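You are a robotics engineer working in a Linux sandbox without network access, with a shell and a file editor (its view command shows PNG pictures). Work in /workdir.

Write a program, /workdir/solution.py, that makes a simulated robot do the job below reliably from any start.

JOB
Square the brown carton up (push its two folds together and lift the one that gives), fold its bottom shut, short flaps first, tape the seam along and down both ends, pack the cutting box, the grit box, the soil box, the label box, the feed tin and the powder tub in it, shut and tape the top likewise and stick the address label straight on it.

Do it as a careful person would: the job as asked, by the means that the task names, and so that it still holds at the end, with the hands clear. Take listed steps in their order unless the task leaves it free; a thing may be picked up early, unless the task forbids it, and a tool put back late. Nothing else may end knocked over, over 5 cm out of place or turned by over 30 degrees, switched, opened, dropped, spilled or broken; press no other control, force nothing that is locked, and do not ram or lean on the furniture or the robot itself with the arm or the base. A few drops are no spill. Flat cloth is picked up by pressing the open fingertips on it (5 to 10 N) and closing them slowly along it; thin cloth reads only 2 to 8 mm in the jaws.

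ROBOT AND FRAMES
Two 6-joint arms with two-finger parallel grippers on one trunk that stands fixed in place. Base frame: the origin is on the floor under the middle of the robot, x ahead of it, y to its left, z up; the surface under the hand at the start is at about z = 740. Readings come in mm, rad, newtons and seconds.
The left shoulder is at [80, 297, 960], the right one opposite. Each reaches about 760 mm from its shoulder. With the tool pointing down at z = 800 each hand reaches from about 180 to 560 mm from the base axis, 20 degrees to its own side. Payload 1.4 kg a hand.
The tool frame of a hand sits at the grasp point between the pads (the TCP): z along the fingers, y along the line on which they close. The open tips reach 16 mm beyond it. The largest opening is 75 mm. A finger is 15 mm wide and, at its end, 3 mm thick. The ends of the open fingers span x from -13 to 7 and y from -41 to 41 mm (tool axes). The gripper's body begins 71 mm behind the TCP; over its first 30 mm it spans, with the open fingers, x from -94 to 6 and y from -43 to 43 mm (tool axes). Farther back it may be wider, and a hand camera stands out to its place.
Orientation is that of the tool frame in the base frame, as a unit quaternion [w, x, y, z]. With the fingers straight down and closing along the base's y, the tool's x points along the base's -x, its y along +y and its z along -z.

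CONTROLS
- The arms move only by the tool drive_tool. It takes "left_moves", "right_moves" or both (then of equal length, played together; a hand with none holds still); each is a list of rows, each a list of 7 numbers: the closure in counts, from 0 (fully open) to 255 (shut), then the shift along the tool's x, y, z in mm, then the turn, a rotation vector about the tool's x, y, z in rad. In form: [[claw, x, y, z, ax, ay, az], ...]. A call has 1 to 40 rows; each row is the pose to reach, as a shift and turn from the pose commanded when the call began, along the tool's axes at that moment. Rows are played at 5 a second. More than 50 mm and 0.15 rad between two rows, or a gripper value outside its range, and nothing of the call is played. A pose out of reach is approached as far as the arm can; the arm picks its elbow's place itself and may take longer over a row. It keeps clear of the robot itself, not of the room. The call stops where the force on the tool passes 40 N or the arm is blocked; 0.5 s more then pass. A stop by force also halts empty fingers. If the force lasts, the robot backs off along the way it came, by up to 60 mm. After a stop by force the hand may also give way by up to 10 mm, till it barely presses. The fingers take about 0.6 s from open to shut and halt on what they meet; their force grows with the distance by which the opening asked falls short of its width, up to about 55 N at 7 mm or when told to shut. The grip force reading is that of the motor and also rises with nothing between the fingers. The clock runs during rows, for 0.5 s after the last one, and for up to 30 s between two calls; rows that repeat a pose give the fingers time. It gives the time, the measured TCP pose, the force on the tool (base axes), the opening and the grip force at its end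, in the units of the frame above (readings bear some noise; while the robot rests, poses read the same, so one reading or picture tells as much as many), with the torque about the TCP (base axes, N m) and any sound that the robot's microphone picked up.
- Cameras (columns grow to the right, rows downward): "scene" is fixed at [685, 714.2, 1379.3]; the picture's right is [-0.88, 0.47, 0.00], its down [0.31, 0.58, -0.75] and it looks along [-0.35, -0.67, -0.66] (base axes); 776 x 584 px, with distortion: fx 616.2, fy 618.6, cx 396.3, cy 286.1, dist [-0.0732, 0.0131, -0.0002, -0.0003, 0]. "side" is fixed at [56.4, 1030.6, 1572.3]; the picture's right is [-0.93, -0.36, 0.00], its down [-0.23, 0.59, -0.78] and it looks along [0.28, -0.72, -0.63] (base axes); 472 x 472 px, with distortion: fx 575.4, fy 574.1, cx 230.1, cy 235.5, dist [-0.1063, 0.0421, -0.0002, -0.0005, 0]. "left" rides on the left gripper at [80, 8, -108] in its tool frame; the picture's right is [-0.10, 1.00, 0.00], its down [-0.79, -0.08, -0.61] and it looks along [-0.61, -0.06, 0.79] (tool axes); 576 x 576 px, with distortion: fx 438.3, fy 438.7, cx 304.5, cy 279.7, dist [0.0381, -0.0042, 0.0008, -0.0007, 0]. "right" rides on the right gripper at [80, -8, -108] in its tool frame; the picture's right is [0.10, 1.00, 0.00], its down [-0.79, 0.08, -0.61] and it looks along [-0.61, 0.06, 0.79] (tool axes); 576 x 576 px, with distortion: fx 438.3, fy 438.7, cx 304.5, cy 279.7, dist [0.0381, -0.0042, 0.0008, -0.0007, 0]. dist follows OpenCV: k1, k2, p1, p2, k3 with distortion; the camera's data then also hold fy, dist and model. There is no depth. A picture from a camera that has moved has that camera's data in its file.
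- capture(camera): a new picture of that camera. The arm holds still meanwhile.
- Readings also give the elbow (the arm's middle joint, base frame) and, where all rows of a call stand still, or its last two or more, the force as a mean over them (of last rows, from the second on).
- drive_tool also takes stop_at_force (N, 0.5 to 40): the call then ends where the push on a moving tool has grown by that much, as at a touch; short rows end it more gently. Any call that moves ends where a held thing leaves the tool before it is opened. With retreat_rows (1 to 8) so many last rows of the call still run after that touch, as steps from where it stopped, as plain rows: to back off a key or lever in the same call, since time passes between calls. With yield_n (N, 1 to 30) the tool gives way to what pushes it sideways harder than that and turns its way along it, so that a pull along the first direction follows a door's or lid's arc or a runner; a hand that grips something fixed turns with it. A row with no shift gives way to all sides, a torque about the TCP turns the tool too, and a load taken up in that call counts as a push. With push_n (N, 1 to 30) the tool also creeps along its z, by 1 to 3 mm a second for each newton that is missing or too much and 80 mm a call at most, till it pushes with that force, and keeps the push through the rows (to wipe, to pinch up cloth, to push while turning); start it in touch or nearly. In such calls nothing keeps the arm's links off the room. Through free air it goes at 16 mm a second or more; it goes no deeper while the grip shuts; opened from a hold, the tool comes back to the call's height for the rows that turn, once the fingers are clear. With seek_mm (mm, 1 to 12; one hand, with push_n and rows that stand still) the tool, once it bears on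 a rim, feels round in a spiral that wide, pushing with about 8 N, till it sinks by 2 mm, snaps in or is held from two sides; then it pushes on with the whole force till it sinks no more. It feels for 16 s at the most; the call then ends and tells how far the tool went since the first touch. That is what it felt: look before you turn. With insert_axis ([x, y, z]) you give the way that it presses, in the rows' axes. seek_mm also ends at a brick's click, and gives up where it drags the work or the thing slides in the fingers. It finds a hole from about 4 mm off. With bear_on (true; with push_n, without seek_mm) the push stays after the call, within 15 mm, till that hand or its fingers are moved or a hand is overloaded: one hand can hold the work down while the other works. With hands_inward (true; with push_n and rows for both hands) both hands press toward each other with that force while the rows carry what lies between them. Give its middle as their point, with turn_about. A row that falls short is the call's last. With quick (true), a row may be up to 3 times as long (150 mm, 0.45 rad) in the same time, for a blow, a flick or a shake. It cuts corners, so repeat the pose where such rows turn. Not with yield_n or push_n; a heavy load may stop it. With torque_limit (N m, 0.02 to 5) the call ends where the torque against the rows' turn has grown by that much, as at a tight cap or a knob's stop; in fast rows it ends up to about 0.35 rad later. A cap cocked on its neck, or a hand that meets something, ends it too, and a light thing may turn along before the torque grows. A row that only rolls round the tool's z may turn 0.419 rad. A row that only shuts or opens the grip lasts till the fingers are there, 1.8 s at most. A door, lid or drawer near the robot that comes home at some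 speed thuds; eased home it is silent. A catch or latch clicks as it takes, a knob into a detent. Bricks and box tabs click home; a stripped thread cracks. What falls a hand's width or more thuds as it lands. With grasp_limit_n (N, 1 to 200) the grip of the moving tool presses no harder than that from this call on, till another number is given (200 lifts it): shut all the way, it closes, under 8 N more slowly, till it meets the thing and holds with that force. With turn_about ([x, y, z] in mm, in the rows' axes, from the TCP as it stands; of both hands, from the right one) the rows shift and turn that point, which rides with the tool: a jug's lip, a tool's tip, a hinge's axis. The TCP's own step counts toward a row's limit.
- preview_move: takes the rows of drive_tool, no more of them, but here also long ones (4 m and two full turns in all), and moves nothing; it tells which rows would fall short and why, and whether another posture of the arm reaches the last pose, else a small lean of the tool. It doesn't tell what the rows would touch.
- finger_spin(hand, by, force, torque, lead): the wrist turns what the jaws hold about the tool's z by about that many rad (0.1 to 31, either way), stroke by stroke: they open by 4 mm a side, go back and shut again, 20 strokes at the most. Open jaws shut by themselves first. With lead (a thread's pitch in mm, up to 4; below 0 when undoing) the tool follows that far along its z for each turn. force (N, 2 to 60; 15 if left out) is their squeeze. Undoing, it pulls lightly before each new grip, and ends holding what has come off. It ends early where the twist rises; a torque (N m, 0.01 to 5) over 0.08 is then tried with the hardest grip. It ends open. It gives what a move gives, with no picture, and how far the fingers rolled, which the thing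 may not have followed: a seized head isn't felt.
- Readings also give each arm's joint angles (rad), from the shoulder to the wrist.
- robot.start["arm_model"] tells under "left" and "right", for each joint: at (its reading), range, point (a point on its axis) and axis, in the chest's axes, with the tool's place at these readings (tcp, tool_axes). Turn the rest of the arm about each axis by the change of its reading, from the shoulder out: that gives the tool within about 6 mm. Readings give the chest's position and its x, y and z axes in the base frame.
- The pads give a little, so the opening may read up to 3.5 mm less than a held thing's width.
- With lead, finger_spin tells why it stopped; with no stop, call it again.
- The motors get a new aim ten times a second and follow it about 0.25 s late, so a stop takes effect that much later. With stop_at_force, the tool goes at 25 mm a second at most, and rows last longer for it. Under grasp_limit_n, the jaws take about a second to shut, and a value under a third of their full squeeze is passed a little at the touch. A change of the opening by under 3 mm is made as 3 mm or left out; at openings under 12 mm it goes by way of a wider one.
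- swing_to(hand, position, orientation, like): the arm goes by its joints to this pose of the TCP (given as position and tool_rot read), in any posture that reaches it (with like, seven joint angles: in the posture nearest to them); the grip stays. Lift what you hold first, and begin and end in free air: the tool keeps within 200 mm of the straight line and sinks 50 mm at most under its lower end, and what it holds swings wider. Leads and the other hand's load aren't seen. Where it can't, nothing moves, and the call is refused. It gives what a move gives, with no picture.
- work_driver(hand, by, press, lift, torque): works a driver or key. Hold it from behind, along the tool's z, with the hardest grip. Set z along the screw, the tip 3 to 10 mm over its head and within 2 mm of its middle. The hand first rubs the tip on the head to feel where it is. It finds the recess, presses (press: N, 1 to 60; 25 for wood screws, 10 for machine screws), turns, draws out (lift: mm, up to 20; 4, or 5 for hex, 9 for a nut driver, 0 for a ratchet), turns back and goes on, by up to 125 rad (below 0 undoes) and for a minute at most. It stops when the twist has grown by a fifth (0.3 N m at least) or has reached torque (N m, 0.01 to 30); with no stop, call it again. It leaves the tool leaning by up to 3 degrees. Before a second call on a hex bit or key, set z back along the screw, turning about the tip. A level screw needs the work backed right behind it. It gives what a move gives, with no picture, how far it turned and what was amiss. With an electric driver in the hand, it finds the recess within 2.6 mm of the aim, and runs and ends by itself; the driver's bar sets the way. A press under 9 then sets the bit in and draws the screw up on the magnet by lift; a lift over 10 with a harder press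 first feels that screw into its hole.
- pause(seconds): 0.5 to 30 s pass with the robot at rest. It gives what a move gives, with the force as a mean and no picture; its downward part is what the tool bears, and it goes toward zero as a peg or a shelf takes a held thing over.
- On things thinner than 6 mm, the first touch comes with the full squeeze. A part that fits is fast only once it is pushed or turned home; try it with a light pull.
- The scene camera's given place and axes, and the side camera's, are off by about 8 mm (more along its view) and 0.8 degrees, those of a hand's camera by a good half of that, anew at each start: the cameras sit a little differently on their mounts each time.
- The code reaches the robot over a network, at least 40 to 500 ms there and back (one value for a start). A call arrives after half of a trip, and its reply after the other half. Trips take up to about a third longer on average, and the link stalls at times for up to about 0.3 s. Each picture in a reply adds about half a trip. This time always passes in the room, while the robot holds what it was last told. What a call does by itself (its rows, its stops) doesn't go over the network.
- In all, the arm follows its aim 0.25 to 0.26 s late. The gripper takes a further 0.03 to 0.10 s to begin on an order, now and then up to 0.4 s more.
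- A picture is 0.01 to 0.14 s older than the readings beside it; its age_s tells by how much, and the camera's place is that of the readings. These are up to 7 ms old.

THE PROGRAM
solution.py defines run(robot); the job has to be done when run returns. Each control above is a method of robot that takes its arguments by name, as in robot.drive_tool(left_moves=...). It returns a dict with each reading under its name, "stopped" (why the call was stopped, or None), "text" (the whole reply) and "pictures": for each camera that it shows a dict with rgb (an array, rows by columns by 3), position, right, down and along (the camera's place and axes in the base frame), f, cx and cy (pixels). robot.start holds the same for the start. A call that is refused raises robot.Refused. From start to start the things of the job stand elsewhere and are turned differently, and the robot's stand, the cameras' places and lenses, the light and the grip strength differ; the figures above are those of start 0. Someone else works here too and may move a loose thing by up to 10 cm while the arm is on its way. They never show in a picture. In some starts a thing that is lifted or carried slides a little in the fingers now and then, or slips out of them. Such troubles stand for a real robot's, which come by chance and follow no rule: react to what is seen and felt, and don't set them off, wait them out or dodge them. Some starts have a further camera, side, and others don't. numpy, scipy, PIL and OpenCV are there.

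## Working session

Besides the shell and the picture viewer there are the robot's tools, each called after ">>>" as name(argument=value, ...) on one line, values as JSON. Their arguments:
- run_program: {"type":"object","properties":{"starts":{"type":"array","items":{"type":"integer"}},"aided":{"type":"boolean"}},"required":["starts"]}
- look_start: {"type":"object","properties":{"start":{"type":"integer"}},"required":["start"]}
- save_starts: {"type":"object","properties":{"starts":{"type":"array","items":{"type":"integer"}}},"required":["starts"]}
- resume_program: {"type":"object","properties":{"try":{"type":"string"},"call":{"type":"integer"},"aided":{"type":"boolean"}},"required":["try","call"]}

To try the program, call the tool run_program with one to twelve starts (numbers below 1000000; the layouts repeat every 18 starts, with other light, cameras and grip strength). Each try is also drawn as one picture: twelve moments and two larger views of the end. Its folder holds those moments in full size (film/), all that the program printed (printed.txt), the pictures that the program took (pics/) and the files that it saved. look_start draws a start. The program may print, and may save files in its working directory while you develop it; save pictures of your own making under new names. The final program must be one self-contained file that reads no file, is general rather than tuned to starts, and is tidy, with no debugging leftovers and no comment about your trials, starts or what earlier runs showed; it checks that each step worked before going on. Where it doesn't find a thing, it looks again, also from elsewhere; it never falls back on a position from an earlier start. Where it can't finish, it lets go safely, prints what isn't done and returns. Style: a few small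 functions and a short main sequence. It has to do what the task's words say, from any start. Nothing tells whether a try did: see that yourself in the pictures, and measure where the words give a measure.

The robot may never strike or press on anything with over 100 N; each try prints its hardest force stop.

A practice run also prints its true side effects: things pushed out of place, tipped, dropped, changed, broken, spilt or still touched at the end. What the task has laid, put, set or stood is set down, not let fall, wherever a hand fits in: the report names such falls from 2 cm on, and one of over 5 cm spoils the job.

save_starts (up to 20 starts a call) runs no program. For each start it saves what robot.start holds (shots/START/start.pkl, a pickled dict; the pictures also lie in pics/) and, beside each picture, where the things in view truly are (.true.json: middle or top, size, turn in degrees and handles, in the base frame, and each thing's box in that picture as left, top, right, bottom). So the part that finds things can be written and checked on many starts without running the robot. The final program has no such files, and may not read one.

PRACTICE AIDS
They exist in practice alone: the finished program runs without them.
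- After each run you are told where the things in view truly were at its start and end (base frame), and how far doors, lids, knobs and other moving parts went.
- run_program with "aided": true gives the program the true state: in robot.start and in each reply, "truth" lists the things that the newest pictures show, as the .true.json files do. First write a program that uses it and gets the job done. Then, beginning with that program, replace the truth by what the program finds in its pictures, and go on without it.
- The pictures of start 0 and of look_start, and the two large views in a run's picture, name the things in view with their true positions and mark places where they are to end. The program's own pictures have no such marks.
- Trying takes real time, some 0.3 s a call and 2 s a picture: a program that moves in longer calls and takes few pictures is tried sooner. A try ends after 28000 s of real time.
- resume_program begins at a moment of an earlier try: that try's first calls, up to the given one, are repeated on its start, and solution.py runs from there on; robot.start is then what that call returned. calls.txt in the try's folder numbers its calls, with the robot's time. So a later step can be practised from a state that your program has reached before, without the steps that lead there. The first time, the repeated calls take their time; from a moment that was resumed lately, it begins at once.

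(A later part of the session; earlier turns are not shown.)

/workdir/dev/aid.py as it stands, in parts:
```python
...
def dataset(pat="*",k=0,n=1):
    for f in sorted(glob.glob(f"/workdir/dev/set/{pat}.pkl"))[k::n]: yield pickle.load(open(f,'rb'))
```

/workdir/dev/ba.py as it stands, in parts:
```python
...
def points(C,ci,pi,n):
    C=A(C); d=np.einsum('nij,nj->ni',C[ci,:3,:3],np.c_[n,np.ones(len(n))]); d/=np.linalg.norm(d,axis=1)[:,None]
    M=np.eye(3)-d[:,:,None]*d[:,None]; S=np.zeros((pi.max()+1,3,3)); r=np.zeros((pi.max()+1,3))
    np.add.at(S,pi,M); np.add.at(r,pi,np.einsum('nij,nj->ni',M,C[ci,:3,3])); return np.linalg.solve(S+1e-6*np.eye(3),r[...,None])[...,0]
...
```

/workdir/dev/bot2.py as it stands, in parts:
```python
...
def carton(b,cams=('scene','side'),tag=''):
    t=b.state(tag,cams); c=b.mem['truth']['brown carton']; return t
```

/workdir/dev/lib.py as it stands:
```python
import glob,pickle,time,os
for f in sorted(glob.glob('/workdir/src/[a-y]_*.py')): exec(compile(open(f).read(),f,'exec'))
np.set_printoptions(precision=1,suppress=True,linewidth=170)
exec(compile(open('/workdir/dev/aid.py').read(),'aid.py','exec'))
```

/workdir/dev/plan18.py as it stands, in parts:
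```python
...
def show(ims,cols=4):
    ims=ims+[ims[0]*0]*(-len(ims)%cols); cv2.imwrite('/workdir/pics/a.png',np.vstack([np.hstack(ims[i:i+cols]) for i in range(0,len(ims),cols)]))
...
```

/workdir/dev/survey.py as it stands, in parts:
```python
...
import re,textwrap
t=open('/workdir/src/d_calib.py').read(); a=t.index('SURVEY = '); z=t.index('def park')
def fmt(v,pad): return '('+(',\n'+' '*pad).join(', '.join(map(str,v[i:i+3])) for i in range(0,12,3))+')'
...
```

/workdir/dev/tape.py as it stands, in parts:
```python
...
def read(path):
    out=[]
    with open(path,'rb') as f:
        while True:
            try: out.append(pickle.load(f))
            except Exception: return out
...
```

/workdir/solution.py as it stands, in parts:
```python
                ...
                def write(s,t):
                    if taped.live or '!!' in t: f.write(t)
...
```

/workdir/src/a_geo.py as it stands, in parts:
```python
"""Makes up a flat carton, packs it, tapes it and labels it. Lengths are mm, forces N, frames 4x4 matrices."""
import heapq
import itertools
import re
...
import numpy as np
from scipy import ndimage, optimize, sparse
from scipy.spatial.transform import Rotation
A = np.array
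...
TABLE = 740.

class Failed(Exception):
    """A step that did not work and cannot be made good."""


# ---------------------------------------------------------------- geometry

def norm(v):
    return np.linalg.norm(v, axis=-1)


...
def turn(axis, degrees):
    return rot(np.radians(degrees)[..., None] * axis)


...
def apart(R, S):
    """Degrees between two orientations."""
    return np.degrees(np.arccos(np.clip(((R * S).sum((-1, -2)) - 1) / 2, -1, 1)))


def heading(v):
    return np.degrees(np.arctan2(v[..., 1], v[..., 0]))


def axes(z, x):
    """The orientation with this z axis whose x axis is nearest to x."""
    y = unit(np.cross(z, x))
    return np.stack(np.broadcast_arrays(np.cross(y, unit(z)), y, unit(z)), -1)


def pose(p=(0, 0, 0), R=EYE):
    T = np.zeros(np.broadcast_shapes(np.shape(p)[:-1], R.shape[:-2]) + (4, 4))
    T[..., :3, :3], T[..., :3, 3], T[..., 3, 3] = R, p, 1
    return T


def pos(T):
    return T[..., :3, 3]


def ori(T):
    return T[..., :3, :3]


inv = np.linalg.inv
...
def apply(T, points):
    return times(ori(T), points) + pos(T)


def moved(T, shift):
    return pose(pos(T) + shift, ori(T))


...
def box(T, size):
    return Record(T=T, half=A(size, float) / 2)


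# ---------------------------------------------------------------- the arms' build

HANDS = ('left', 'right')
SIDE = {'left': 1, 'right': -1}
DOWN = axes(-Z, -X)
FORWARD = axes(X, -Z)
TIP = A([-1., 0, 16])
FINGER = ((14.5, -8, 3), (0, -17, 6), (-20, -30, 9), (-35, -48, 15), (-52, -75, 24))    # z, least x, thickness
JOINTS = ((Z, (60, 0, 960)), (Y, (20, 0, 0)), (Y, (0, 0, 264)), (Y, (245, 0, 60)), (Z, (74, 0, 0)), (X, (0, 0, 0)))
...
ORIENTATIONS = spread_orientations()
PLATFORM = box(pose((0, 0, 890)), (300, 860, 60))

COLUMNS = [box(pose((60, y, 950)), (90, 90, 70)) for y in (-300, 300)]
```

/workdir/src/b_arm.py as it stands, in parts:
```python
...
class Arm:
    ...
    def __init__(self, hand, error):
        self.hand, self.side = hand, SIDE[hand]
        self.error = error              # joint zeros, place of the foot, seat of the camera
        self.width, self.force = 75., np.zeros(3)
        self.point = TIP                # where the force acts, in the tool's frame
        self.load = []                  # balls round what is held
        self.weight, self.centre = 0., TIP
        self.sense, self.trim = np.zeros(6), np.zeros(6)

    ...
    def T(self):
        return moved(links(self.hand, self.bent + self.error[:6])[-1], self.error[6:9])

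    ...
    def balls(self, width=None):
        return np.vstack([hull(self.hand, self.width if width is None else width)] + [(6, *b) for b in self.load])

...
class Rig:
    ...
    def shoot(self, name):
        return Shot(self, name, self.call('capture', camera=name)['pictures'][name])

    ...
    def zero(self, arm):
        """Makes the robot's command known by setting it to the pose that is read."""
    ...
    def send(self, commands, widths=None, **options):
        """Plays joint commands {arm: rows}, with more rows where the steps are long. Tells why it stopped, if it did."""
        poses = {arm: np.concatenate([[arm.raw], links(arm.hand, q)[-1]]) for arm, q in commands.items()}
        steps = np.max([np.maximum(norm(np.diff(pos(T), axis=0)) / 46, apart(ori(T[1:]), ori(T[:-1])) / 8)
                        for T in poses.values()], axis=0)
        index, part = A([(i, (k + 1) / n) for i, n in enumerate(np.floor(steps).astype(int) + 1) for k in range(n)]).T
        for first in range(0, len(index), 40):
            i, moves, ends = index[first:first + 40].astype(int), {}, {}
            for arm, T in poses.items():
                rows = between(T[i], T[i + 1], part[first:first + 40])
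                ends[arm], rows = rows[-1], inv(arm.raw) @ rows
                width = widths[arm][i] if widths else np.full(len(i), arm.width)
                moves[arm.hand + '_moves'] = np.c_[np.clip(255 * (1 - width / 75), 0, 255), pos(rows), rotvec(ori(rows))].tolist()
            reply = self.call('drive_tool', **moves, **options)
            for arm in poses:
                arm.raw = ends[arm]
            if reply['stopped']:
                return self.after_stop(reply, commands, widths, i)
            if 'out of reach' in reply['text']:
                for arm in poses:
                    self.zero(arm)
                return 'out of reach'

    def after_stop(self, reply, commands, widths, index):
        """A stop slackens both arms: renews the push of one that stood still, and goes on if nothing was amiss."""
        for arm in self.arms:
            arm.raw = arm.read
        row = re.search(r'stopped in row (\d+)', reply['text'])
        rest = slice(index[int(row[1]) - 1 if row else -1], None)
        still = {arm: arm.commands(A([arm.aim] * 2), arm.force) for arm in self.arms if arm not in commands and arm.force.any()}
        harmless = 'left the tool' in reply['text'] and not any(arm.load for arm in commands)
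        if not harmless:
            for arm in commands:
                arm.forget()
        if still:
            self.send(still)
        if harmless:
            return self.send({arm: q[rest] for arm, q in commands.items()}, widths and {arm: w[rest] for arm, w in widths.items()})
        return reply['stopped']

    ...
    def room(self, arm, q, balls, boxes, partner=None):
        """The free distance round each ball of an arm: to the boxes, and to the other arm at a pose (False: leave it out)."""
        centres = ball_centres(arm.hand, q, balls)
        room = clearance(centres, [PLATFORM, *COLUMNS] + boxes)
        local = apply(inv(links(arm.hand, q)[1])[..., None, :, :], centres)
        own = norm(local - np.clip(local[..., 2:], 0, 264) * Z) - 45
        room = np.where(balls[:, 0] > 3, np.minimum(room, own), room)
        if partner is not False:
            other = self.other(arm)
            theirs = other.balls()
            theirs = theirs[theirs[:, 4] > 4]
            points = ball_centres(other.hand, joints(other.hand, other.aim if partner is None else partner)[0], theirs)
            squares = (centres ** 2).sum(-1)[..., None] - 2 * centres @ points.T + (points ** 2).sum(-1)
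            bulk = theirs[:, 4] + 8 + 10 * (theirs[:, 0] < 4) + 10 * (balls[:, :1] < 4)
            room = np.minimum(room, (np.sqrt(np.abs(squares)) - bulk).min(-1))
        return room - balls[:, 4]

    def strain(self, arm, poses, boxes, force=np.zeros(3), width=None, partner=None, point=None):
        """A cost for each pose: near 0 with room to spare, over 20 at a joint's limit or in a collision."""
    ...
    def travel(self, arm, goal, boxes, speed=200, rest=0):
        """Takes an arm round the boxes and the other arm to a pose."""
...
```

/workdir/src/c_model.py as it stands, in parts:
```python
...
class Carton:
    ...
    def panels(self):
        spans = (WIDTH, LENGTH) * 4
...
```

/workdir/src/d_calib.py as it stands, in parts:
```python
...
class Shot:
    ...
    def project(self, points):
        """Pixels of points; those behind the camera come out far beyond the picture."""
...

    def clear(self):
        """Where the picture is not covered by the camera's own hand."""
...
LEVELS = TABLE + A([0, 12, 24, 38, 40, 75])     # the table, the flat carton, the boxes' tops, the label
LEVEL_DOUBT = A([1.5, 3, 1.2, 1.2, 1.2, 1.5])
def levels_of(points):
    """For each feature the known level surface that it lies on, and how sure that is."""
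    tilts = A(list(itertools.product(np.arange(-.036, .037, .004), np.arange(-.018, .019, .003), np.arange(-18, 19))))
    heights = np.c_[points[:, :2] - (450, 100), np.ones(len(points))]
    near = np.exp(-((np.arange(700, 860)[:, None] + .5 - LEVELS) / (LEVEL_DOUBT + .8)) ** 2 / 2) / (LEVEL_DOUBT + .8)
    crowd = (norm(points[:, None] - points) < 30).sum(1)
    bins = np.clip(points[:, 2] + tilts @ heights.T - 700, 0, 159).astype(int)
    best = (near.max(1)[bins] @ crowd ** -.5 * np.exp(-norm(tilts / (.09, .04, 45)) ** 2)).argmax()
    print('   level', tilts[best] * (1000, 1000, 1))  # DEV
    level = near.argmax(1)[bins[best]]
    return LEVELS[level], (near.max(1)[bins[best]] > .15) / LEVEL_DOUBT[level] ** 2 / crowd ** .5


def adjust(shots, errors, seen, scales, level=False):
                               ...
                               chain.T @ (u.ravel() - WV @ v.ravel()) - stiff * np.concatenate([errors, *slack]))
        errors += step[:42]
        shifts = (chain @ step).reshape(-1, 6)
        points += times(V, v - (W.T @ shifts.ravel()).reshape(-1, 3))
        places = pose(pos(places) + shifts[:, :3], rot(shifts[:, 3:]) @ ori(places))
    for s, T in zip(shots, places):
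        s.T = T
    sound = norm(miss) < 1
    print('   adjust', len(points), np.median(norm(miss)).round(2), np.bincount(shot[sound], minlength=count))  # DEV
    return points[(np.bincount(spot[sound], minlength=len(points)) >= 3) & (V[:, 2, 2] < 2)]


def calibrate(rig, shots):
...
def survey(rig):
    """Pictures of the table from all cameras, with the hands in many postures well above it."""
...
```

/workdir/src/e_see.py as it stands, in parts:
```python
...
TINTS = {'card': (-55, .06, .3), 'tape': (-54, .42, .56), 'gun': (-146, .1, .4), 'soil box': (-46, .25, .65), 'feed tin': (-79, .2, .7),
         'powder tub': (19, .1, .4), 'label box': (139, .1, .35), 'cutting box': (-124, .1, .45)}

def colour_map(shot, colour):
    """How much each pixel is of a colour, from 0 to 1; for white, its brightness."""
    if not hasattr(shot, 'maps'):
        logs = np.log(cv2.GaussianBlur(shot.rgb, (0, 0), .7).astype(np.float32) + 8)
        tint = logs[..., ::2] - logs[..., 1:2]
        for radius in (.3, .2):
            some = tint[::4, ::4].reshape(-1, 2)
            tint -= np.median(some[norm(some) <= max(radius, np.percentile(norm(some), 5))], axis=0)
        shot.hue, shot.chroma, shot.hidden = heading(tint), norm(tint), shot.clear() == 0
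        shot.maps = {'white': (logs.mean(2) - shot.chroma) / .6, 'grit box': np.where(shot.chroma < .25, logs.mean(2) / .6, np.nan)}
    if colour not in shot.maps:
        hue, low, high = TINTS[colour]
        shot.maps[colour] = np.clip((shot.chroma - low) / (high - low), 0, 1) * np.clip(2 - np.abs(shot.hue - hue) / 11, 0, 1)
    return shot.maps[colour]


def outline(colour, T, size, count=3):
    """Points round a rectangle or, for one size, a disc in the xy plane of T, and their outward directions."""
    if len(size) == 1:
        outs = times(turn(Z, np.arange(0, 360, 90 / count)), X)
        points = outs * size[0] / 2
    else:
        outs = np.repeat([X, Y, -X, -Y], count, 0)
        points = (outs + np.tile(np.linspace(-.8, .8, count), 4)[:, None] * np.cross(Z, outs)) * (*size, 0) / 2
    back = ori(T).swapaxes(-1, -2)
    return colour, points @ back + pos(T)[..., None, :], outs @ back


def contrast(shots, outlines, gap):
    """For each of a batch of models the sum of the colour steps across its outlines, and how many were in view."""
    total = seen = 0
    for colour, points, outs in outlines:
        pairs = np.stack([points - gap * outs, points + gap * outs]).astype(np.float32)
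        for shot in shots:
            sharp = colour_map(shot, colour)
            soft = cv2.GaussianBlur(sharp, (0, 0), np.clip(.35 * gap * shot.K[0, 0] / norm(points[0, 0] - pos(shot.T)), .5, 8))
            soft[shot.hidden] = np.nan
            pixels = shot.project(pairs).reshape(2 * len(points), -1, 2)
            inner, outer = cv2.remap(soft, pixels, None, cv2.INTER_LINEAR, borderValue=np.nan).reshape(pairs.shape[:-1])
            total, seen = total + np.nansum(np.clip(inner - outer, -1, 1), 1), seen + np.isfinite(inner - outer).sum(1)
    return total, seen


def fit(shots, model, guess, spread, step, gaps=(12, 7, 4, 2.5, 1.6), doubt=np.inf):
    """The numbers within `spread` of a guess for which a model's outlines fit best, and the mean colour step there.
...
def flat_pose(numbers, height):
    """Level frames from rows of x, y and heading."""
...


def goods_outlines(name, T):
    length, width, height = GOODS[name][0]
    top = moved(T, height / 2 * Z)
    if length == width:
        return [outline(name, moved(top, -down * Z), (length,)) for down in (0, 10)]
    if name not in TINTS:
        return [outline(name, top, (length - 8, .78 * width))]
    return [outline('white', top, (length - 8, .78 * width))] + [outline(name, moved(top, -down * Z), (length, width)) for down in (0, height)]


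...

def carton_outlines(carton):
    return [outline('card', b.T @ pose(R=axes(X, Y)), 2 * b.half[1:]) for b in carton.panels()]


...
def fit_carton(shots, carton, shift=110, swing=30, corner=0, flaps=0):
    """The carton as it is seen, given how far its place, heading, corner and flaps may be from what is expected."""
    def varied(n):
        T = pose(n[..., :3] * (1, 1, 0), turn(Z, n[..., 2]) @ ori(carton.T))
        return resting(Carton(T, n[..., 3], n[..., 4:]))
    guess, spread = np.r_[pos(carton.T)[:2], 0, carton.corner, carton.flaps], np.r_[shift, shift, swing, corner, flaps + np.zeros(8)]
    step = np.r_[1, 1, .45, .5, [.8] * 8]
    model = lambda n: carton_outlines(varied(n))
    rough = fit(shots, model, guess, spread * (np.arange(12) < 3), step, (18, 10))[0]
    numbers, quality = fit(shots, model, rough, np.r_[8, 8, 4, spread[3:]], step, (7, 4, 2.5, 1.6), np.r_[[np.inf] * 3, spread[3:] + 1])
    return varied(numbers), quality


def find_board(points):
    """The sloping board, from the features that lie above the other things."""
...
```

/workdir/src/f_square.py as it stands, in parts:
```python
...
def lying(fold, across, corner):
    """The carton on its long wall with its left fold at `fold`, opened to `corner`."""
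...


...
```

View /workdir/pics/a.png

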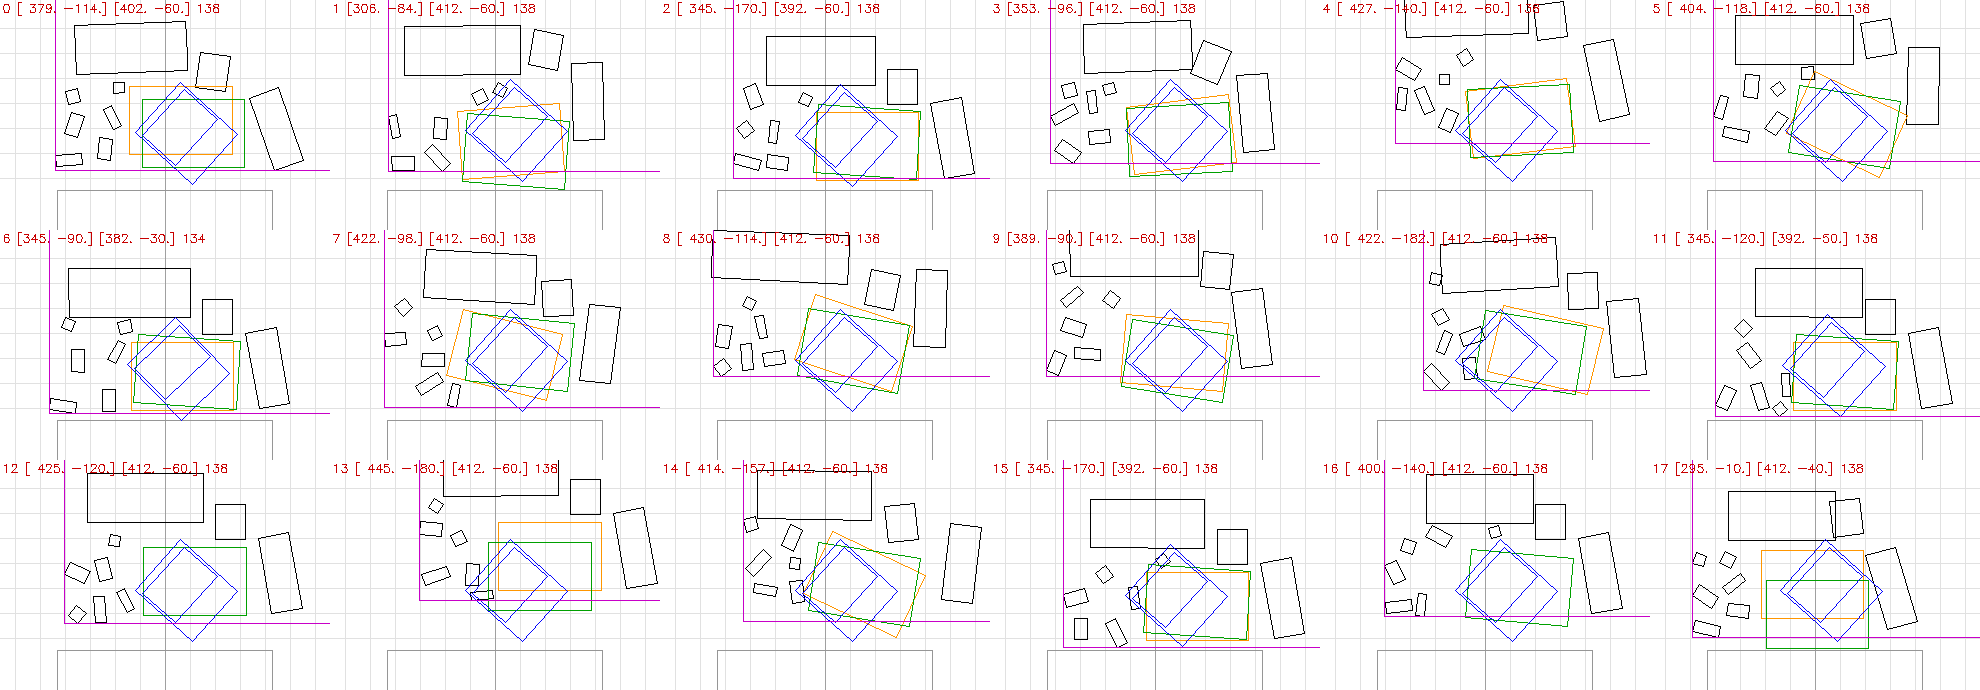

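```bash
cd /workdir/dev; cat > t14.py <<'EOF'
from lib import *
from plan18 import draw,show
ims=[]
for d in dataset("*"):
    if ims and d.layout==0: continue
    rig=Record(truth=d.truth)
    # orthophoto from fixed + hand shots (median)
    xs,ys=np.meshgrid(np.arange(1000,100,-5.),np.arange(850,-850,-5.),indexing='ij'); P=np.stack([xs,ys,0*xs+TABLE],-1).astype(np.float32)
    L=[]
    for s in d.shots:
        px=s.project(P); im=cv2.remap(s.rgb.astype(np.float32),px,None,cv2.INTER_LINEAR,borderValue=(np.nan,)*3)
        m=cv2.remap(s.clear(),px,None,cv2.INTER_NEAREST); im[m==0]=np.nan; L.append(im)
    im=np.nan_to_num(np.nanmedian(L,0)).astype(np.uint8)[...,::-1].copy()
    for p in d.points[np.abs(d.points[:,2]-TABLE)<3]: cv2.circle(im,(int((850-p[1])/5),int((1000-p[0])/5)),1,(0,0,255),-1)
    for y in (-600,0,500): cv2.line(im,((850-y)//5,170),((850-y)//5,180),(0,255,255))
    for x in (200,300): cv2.line(im,(0,(1000-x)//5),(20,(1000-x)//5),(0,255,255))
    cv2.putText(im,str(d.layout),(2,14),0,.5,(0,255,255)); ims.append(im)
show(ims,5)
EOF
python t14.py 2>&1 | grep -v -i warn | tail -3
```

```text
  im=np.nan_to_num(np.nanmedian(L,0)).astype(np.uint8)[...,::-1].copy()
```

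View /workdir/pics/a.png

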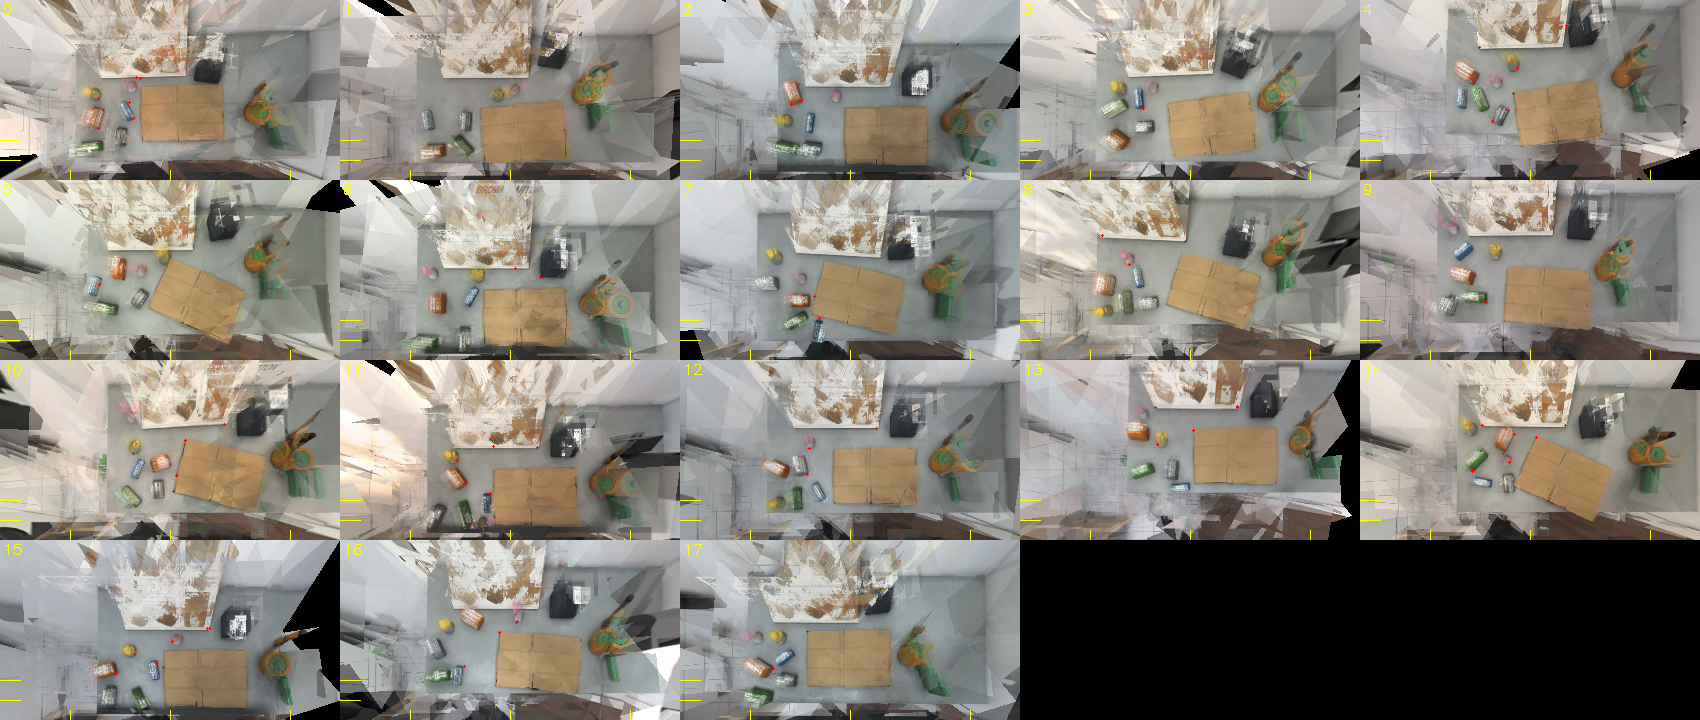

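```bash
cd /workdir; grep -n "pause" runs/073_start0/calls.txt | head -5; sed -n 1,3p runs/073_start0/calls.txt | cut -c1-200; ls runs/086_start0 runs/088_start33; for s in 25 26 27 33 34 35; do stat -c '%y %n' runs/088_start$s/calls.txt runs/088_start$s/printed.txt; done; stat -c '%w %y %n' dev/log_*; cp -r src /tmp/src_ctx10; cp dev/aid.py /tmp/aid_ctx10.py; cat dev/exp.py; grep -l "label_grip" -r runs/08[67]_start0 | head
```

```text
26:26 47.7 s pause
35:35 61.1 s pause
81:81 128.5 s pause
1 1.1 s swing_to
2 1.9 s swing_to
3 6.1 s drive_tool
runs/086_start0:
calls.txt
film
film.png
pics
printed.txt
solution.py

runs/088_start33:
calls.txt
film
film.png
pics
printed.txt
solution.py
1970-01-01 00:00:00.000000000 +0000 runs/088_start25/calls.txt
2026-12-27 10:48:55.335350933 +0000 runs/088_start25/printed.txt
1970-01-01 00:00:00.000000000 +0000 runs/088_start26/calls.txt
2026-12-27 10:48:23.768801414 +0000 runs/088_start26/printed.txt
1970-01-01 00:00:00.000000000 +0000 runs/088_start27/calls.txt
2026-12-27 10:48:55.842605244 +0000 runs/088_start27/printed.txt
1970-01-01 00:00:00.000000000 +0000 runs/088_start33/calls.txt
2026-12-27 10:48:23.881891598 +0000 runs/088_start33/printed.txt
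1970-01-01 00:00:00.000000000 +0000 runs/088_start34/calls.txt
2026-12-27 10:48:38.039357604 +0000 runs/088_start34/printed.txt
1970-01-01 00:00:00.000000000 +0000 runs/088_start35/calls.txt
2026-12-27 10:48:24.104347084 +0000 runs/088_start35/printed.txt
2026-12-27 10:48:24.074604083 +0000 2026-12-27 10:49:23.806606266 +0000 dev/log_9059.txt
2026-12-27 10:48:24.110604084 +0000 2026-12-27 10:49:26.086606350 +0000 dev/log_9067.txt
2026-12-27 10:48:24.346604093 +0000 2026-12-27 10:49:24.338606286 +0000 dev/log_9073.txt
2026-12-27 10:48:24.466604097 +0000 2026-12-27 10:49:16.382605995 +0000 dev/log_9077.txt
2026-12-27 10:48:38.298604603 +0000 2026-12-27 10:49:40.834606889 +0000 dev/log_9085.txt
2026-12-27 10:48:39.550604649 +0000 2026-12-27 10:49:42.358606944 +0000 dev/log_9095.txt
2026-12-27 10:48:39.778604657 +0000 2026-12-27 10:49:35.562606696 +0000 dev/log_9101.txt
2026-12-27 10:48:40.318604677 +0000 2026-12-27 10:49:42.518606950 +0000 dev/log_9109.txt
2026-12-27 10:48:54.426605192 +0000 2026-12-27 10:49:59.362607566 +0000 dev/log_9118.txt
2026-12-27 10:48:55.502605232 +0000 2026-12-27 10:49:54.762607398 +0000 dev/log_9127.txt
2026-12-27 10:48:56.064398159 +0000 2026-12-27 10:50:00.390607603 +0000 dev/log_9135.txt
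from lib import *
REPLAY=False
def run(robot):
    rig=begin_survey(robot)
```

```bash
cd /workdir; sed -n '24,27p;33,36p' runs/073_start0/calls.txt; for r in runs/05[5-9]_*; do echo $r $(grep -B1 pause $r/calls.txt | awk '{printf "%s:%s ", $1,$2}'); done | head -20; grep -h "bent\|corner" dev/o1 dev/o2 2>/dev/null | head
```

```text
24 42.5 s drive_tool
25 45.1 s drive_tool
26 47.7 s pause
27 47.8 s capture
33 54.5 s drive_tool
34 58.5 s drive_tool
35 61.1 s pause
36 61.2 s capture
runs/055_start2 21:35.4 22:37.1
runs/056_start2 21:35.4 22:37.1
runs/057_start0 29:47.7 30:50.3 --: 39:70.7 40:73.2 --: 49:94.2 50:96.8 --: 93:152.0 94:162.6
runs/057_start2 29:48.1 30:50.7 --: 40:70.6 41:73.2 --: 50:94.3 51:97.0 --: 92:160.3 93:171.0
runs/058_start0 27:48.4 28:51.0
runs/058_start2 26:45.8 27:48.4
runs/059_start0 25:45.1 26:47.7 --: 34:58.5 35:61.1 --: 76:112.6 77:123.2
runs/059_start2
```

```bash
cd /workdir; rm -f dev/log_*; python - <<'EOF'
import re
def sub(path, old, new, count=1):
    s=open(path).read()
    assert old in s, (path, old)
    open(path,'w').write(s.replace(old,new) if count==0 else s.replace(old,new,count))

sub('src/a_geo.py','import heapq\n','import functools\nimport heapq\n')
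sub('src/a_geo.py','''class Failed(Exception):
    """A step that did not work and cannot be made good."""
''','''class Failed(Exception):
    """A step that did not work and cannot be made good."""


class Slipped(Failed):
    """What a hand carried has left it."""
''')
sub('src/a_geo.py','''    return Record(T=T, half=A(size, float) / 2)
''','''    return Record(T=T, half=A(size, float) / 2)


def rim(half):
    """Points round a box at half its height, in its own frame."""
    counts = np.ceil(half[:2] / 12).astype(int) + 1
    return A([(x * half[0], y * half[1], 0) for x in np.linspace(-1, 1, counts[0]) for y in np.linspace(-1, 1, counts[1]) if 1 in (abs(x), abs(y))])
''')
sub('src/a_geo.py','PLATFORM = box(pose((0, 0, 890)), (300, 860, 60))\n\n','PLATFORM = box(pose((0, 0, 890)), (300, 860, 60))\n')
sub('src/a_geo.py','TIP = A([-1., 0, 16])\n','TIP, BEYOND = A([-1., 0, 16]), A([0, 0, 60.])\n')

# arms: loss of a load
sub('src/b_arm.py','''        self.load = []                  # balls round what is held
''','''        self.load, self.least = [], 0   # balls round what is held, and the least opening that holds it
''')
sub('src/b_arm.py','''            for arm in poses:
                arm.raw = ends[arm]
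            if reply['stopped']:
''','''            for arm in poses:
                arm.raw = ends[arm]
                if arm.load and (arm.opening < arm.least or 'left the tool' in reply['text']):
                    self.after_stop({**reply, 'text': ''}, commands, widths, i) if reply['stopped'] else self.zero(arm)
                    arm.load, arm.weight = [], 0
                    raise Slipped(f'something slipped out of the {arm.hand} hand')
            if reply['stopped']:
''')
sub('src/b_arm.py',"harmless = 'left the tool' in reply['text'] and not any(arm.load for arm in commands)","harmless = 'left the tool' in reply['text']")
sub('src/b_arm.py',"""            squares = (centres ** 2).sum(-1)[..., None] - 2 * centres @ points.T + (points ** 2).sum(-1)
            bulk = theirs[:, 4] + 8 + 10 * (theirs[:, 0] < 4) + 10 * (balls[:, :1] < 4)
            room = np.minimum(room, (np.sqrt(np.abs(squares)) - bulk).min(-1))
""","""            spare = room + 10 * (balls[:, 0] < 4)
            for point, bulk in zip(points, theirs[:, 4] + 8 + 10 * (theirs[:, 0] < 4)):
                if np.sqrt(((centres.reshape(-1, 3).clip(point, point) - 0) ** 2).sum()) >= 0:
                    pass
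""")
sub('src/b_arm.py',"""            spare = room + 10 * (balls[:, 0] < 4)
            for point, bulk in zip(points, theirs[:, 4] + 8 + 10 * (theirs[:, 0] < 4)):
                if np.sqrt(((centres.reshape(-1, 3).clip(point, point) - 0) ** 2).sum()) >= 0:
                    pass
""","""            bulk = theirs[:, 4] + 8 + 10 * (theirs[:, 0] < 4)
            gaps = [(spatial.distance.cdist(part, points) - bulk).min(-1) for part in np.array_split(centres.reshape(-1, 3), room.size // 4000 + 1)]
            room = np.minimum(room, np.concatenate(gaps).reshape(room.shape) - 10 * (balls[:, 0] < 4))
""")
sub('src/a_geo.py','optimize, sparse','sparse, spatial')

sub('src/d_calib.py',"""    bins = np.clip(points[:, 2] + tilts @ heights.T - 700, 0, 159).astype(int)
    best = (near.max(1)[bins] @ crowd ** -.5 * np.exp(-norm(tilts / (.09, .04, 45)) ** 2)).argmax()
    print('   level', tilts[best] * (1000, 1000, 1))  # DEV
    level = near.argmax(1)[bins[best]]
    return LEVELS[level], (near.max(1)[bins[best]] > .15) / LEVEL_DOUBT[level] ** 2 / crowd ** .5
""","""    level, fits, weights = near.argmax(1), near.max(1), crowd ** -.5

    def bins(tilt):
        return np.clip(points[:, 2] + heights @ tilt - 700, 0, 159).astype(int)
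    best = bins(tilts[(A([fits[bins(t)] @ weights for t in tilts]) * np.exp(-norm(tilts / (.09, .04, 45)) ** 2)).argmax()])
    return LEVELS[level[best]], (fits[best] > .15) / LEVEL_DOUBT[level[best]] ** 2 * weights
""")
sub('src/d_calib.py',"    crowd = (norm(points[:, None] - points) < 30).sum(1)\n","    crowd = spatial.KDTree(points).query_ball_point(points, 30, return_length=True)\n")
sub('src/d_calib.py',"    print('   adjust', len(points), np.median(norm(miss)).round(2), np.bincount(shot[sound], minlength=count))  # DEV\n","")
s=open('src/d_calib.py').read().rstrip('\n')+'''


def look(rig, arm, target, distance, boxes, bearing):
    """A picture of the target from a hand's camera, taken as nearly as may be along the bearing."""
    ways = A(list(itertools.product(range(-120, 121, 15), range(35, 86, 10), range(0, 360, 15))), float)
    ways = ways[np.abs(ways[:, 0] - bearing) <= 75]
    R = turn(Z, ways[:, 0]) @ turn(Y, ways[:, 1]) @ axes(X, -Y) @ turn(Z, ways[:, 2])
    poses = pose(target - distance * R[:, :, 2], R @ turn(X, -14.)) @ inv(arm.seat)
    cost = 3 * rig.strain(arm, poses, boxes, point=3 * BEYOND) + norm((ways[:, :2] - (bearing, 55)) / (25, 15)) ** 2
    rig.travel(arm, poses[(cost + apart(ori(poses), ori(arm.aim)) / 90).argmin()], boxes, speed=260, rest=1)
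    return rig.shoot(arm.hand)
'''
open('src/d_calib.py','w').write(s)

s=open('src/e_see.py').read()
a=s.index('def colour_map'); b=s.index('def outline(')
s=s[:a]+'''@functools.lru_cache(32)
def shades(shot):
    """Each pixel's hue, saturation and brightness, freed of the camera's colour cast, and whether it is hidden."""
    logs = np.log(cv2.GaussianBlur(shot.rgb, (0, 0), .7).astype(np.float32) + 8)
    tint = logs[..., ::2] - logs[..., 1:2]
    for radius in (.3, .2):
        some = tint[::4, ::4].reshape(-1, 2)
        tint -= np.median(some[norm(some) <= max(radius, np.percentile(norm(some), 5))], axis=0)
    return (*np.float16([heading(tint), norm(tint), logs.mean(2) - 5]), shot.clear() == 0)


@functools.lru_cache(56)
def colour_map(shot, colour):
    """How much each pixel is of a colour, from 0 to 1; for white and grey, its brightness."""
    hue, chroma, light = np.float32(shades(shot)[:3])
    if colour in TINTS:
        middle, low, high = TINTS[colour]
        return np.clip((chroma - low) / (high - low), 0, 1) * np.clip(2 - np.abs(hue - middle) / 11, 0, 1)
    return (light - chroma) / .6 if colour == 'white' else np.where(chroma < .25, light / .6, np.nan)


'''+s[b:]
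s=s.replace("soft[shot.hidden] = np.nan","soft[shades(shot)[3]] = np.nan")
a=s.index('def goods_outlines'); b=s.index('def carton_outlines')
s=s[:a]+'''GUN, FEEDER = 'tape gun', 'label feeder'
SIZES = {'powder tub': (43, 43, 40), 'label box': (90, 34, 24), 'feed tin': (51, 51, 38), 'soil box': (90, 54, 40),
         'cutting box': (105, 44, 40), 'grit box': (85, 52, 38), GUN: (307, 125, 58), FEEDER: (142, 120, 75)}
LABEL, LABEL_AT = A([114., 76]), pose((-14, 0, 37.5))


def thing(name, T):
    return Record(name=name, **vars(box(T, SIZES[name])))


def thing_outlines(name, T):
    length, width, height = SIZES[name]
    top = moved(T, height / 2 * Z)
    if name == FEEDER:
        return [outline('white', T @ LABEL_AT, LABEL, 4)]
    if name == GUN:
        roll, handle = T @ pose((37.5, 7.5, 22)), T @ pose((-88.5, -17.5, 0))
        return [outline('gun', roll, (73,)), outline('card', roll, (106,))] + [outline('gun', moved(handle, up * Z), (126, 22), 5) for up in (-13, 13)]
    if length == width:
        return [outline(name, moved(top, -down * Z), (length,)) for down in (0, 10)]
    if name not in TINTS:
        return [outline('grey', top, (length - 8, .78 * width))]
    return [outline('white', top, (length - 8, .78 * width))] + [outline(name, moved(top, -down * Z), (length, width)) for down in (0, height)]


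def fit_thing(shots, name, guess, spread):
    """The thing as it is seen on the table, given how far its x, y and heading may be from a guess; None if it is not seen."""
    length, width, height = SIZES[name]
    numbers, quality = fit(shots, lambda n: thing_outlines(name, flat_pose(n, TABLE + height / 2)),
                           guess, A(spread) * (1, 1, length > width), (1, 1, 140 / length))
    note('thing', name, numbers, quality, shots)  # DEV
    return thing(name, flat_pose(numbers, TABLE + height / 2)) if quality > (.1 if name == GUN else .16) else None


def refit(shots, item):
    guess = (*pos(item.T)[:2], heading(item.T[:3, 0]))
    return fit_thing(shots, item.name, guess, (115, 115, 45 if item.name in (GUN, FEEDER) else 90))


'''+s[b:]
s=s.replace('''    return varied(numbers), quality
''','''    note('carton', varied(numbers), carton, quality, shots)  # DEV
    return varied(numbers) if quality > .08 else None
''').replace('''"""The carton as it is seen, given how far its place, heading, corner and flaps may be from what is expected."""''','''"""The carton as it is seen, given how far its place, heading, corner and flaps may be from what is expected; or None."""''')
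s+='''

class Scene:
    """Where the things are, as last seen."""

    def __init__(self, board):
        self.board, self.things, self.packed, self.carton = board, {}, [], None

    def room(self, *but):
        return [self.board] + [item for name, item in self.things.items() if name not in but]

    def boxes(self, *but):
        return self.room(*but) + (self.carton.panels() if self.carton else [])

    def on_table(self, points):
        """How far points lie inside the part of the table that the things' first places show to be there."""
        return np.minimum(points[..., 0] - self.near, self.left - points[..., 1])


def seek(rig, scene, what, target, finder, shots=(), arms=None, distance=480):
    """Looks at a place, and again from elsewhere, until the finder sees its thing in the pictures."""
    found, shots = shots and finder(shots), list(shots)
    for bearing in (45, -10, 80):
        if found:
            return found
        for arm in rig.arms if arms is None else arms:
            shots.append(look(rig, arm, target, distance, scene.boxes(), -bearing * arm.side))
        shots += [rig.shoot(name) for name in rig.fixed]
        found = finder(shots)
    if not found:
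        raise Failed(f'the {what} is not seen')
    return found


def see_thing(rig, scene, name):
    item = scene.things[name]
    arm = rig.left if item.T[1, 3] > -60 else rig.right
    scene.things[name] = seek(rig, scene, name, pos(item.T), lambda shots: refit(shots, item), arms=[arm], distance=360)
    return scene.things[name]


def see_carton(rig, scene, expected=None, arms=None, **doubts):
    scene.carton = expected or scene.carton
    scene.carton = seek(rig, scene, 'carton', pos(scene.carton.T), lambda shots: fit_carton(shots, scene.carton, **doubts), arms=arms)
    return scene.carton


def find_things(rig):
    """Calibrates the arms and cameras and finds everything on the table."""
    shots = survey(rig)
    scene = Scene(find_board(calibrate(rig, shots)))
    for arm in rig.arms:
        arm.aim = arm.T
    regions = {GUN: ((470, -420, 5), (170, 170, 35)), FEEDER: ((690, -260, 0), (180, 200, 40))}
    for name in SIZES:
        guess, spread = regions.get(name, ((480, 200, 0), (320, 300, 90)))
        scene.things[name] = seek(rig, scene, name, A([*guess[:2], TABLE]), lambda s: fit_thing(s, name, guess, spread), shots)
    flat = lying(A([430, 90, TABLE + CARD]), -Y, 2.)
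    scene.carton = seek(rig, scene, 'carton', pos(flat.T), lambda s: fit_carton(s, flat, 190, 35), shots)
    points = np.vstack([apply(item.T, rim(item.half)) for item in scene.things.values()])
    scene.near, scene.left = min(points[:, 0].min(), scene.carton.T[0, 3] - 90), points[:, 1].max()
    return scene
'''
open('src/e_see.py','w').write(s)
EOF
grep -n "optimize" src/*.py; grep -n "poking" -A5 src/f_square.py | head -12
```

```text
43:def poking(way, height):
44-    """How ill each orientation suits a poke at a height, with the fingertips on the table."""
45-    edge = times(ORIENTATIONS, leading_edge(ORIENTATIONS, way))
46-    rise = edge[:, 2] - (ORIENTATIONS[:, 2] @ TIP_CORNERS.T).min(-1)
47-    behind = times(ORIENTATIONS, leading_edge(ORIENTATIONS, way)) @ way - (ORIENTATIONS @ A([(-17, -6, 0), (-17, 6, 0), (6, -6, 0), (6, 6, 0)]).T).transpose(0, 2, 1).dot(way).max(-1)
48-    return ((rise - height) / .7) ** 2 + np.maximum(0, 4 - behind) ** 2
--
130:    likes = [poking(across, 3.5)] * 3 + [pointing(across - Z, 30)] * 5
131-    held = fingertip_path(rig, left, [(p, f, room + c.panels(), k) for p, f, c, k in zip(near, resist, stages, likes)], 3)
132-    left.width, left.point = 0, leading_edge(ori(held[0]), across)
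133-    held = placed(near, ori(held), left.point)
134-    held[:3] = [on_table(T, 0) for T in held[:3]]
```

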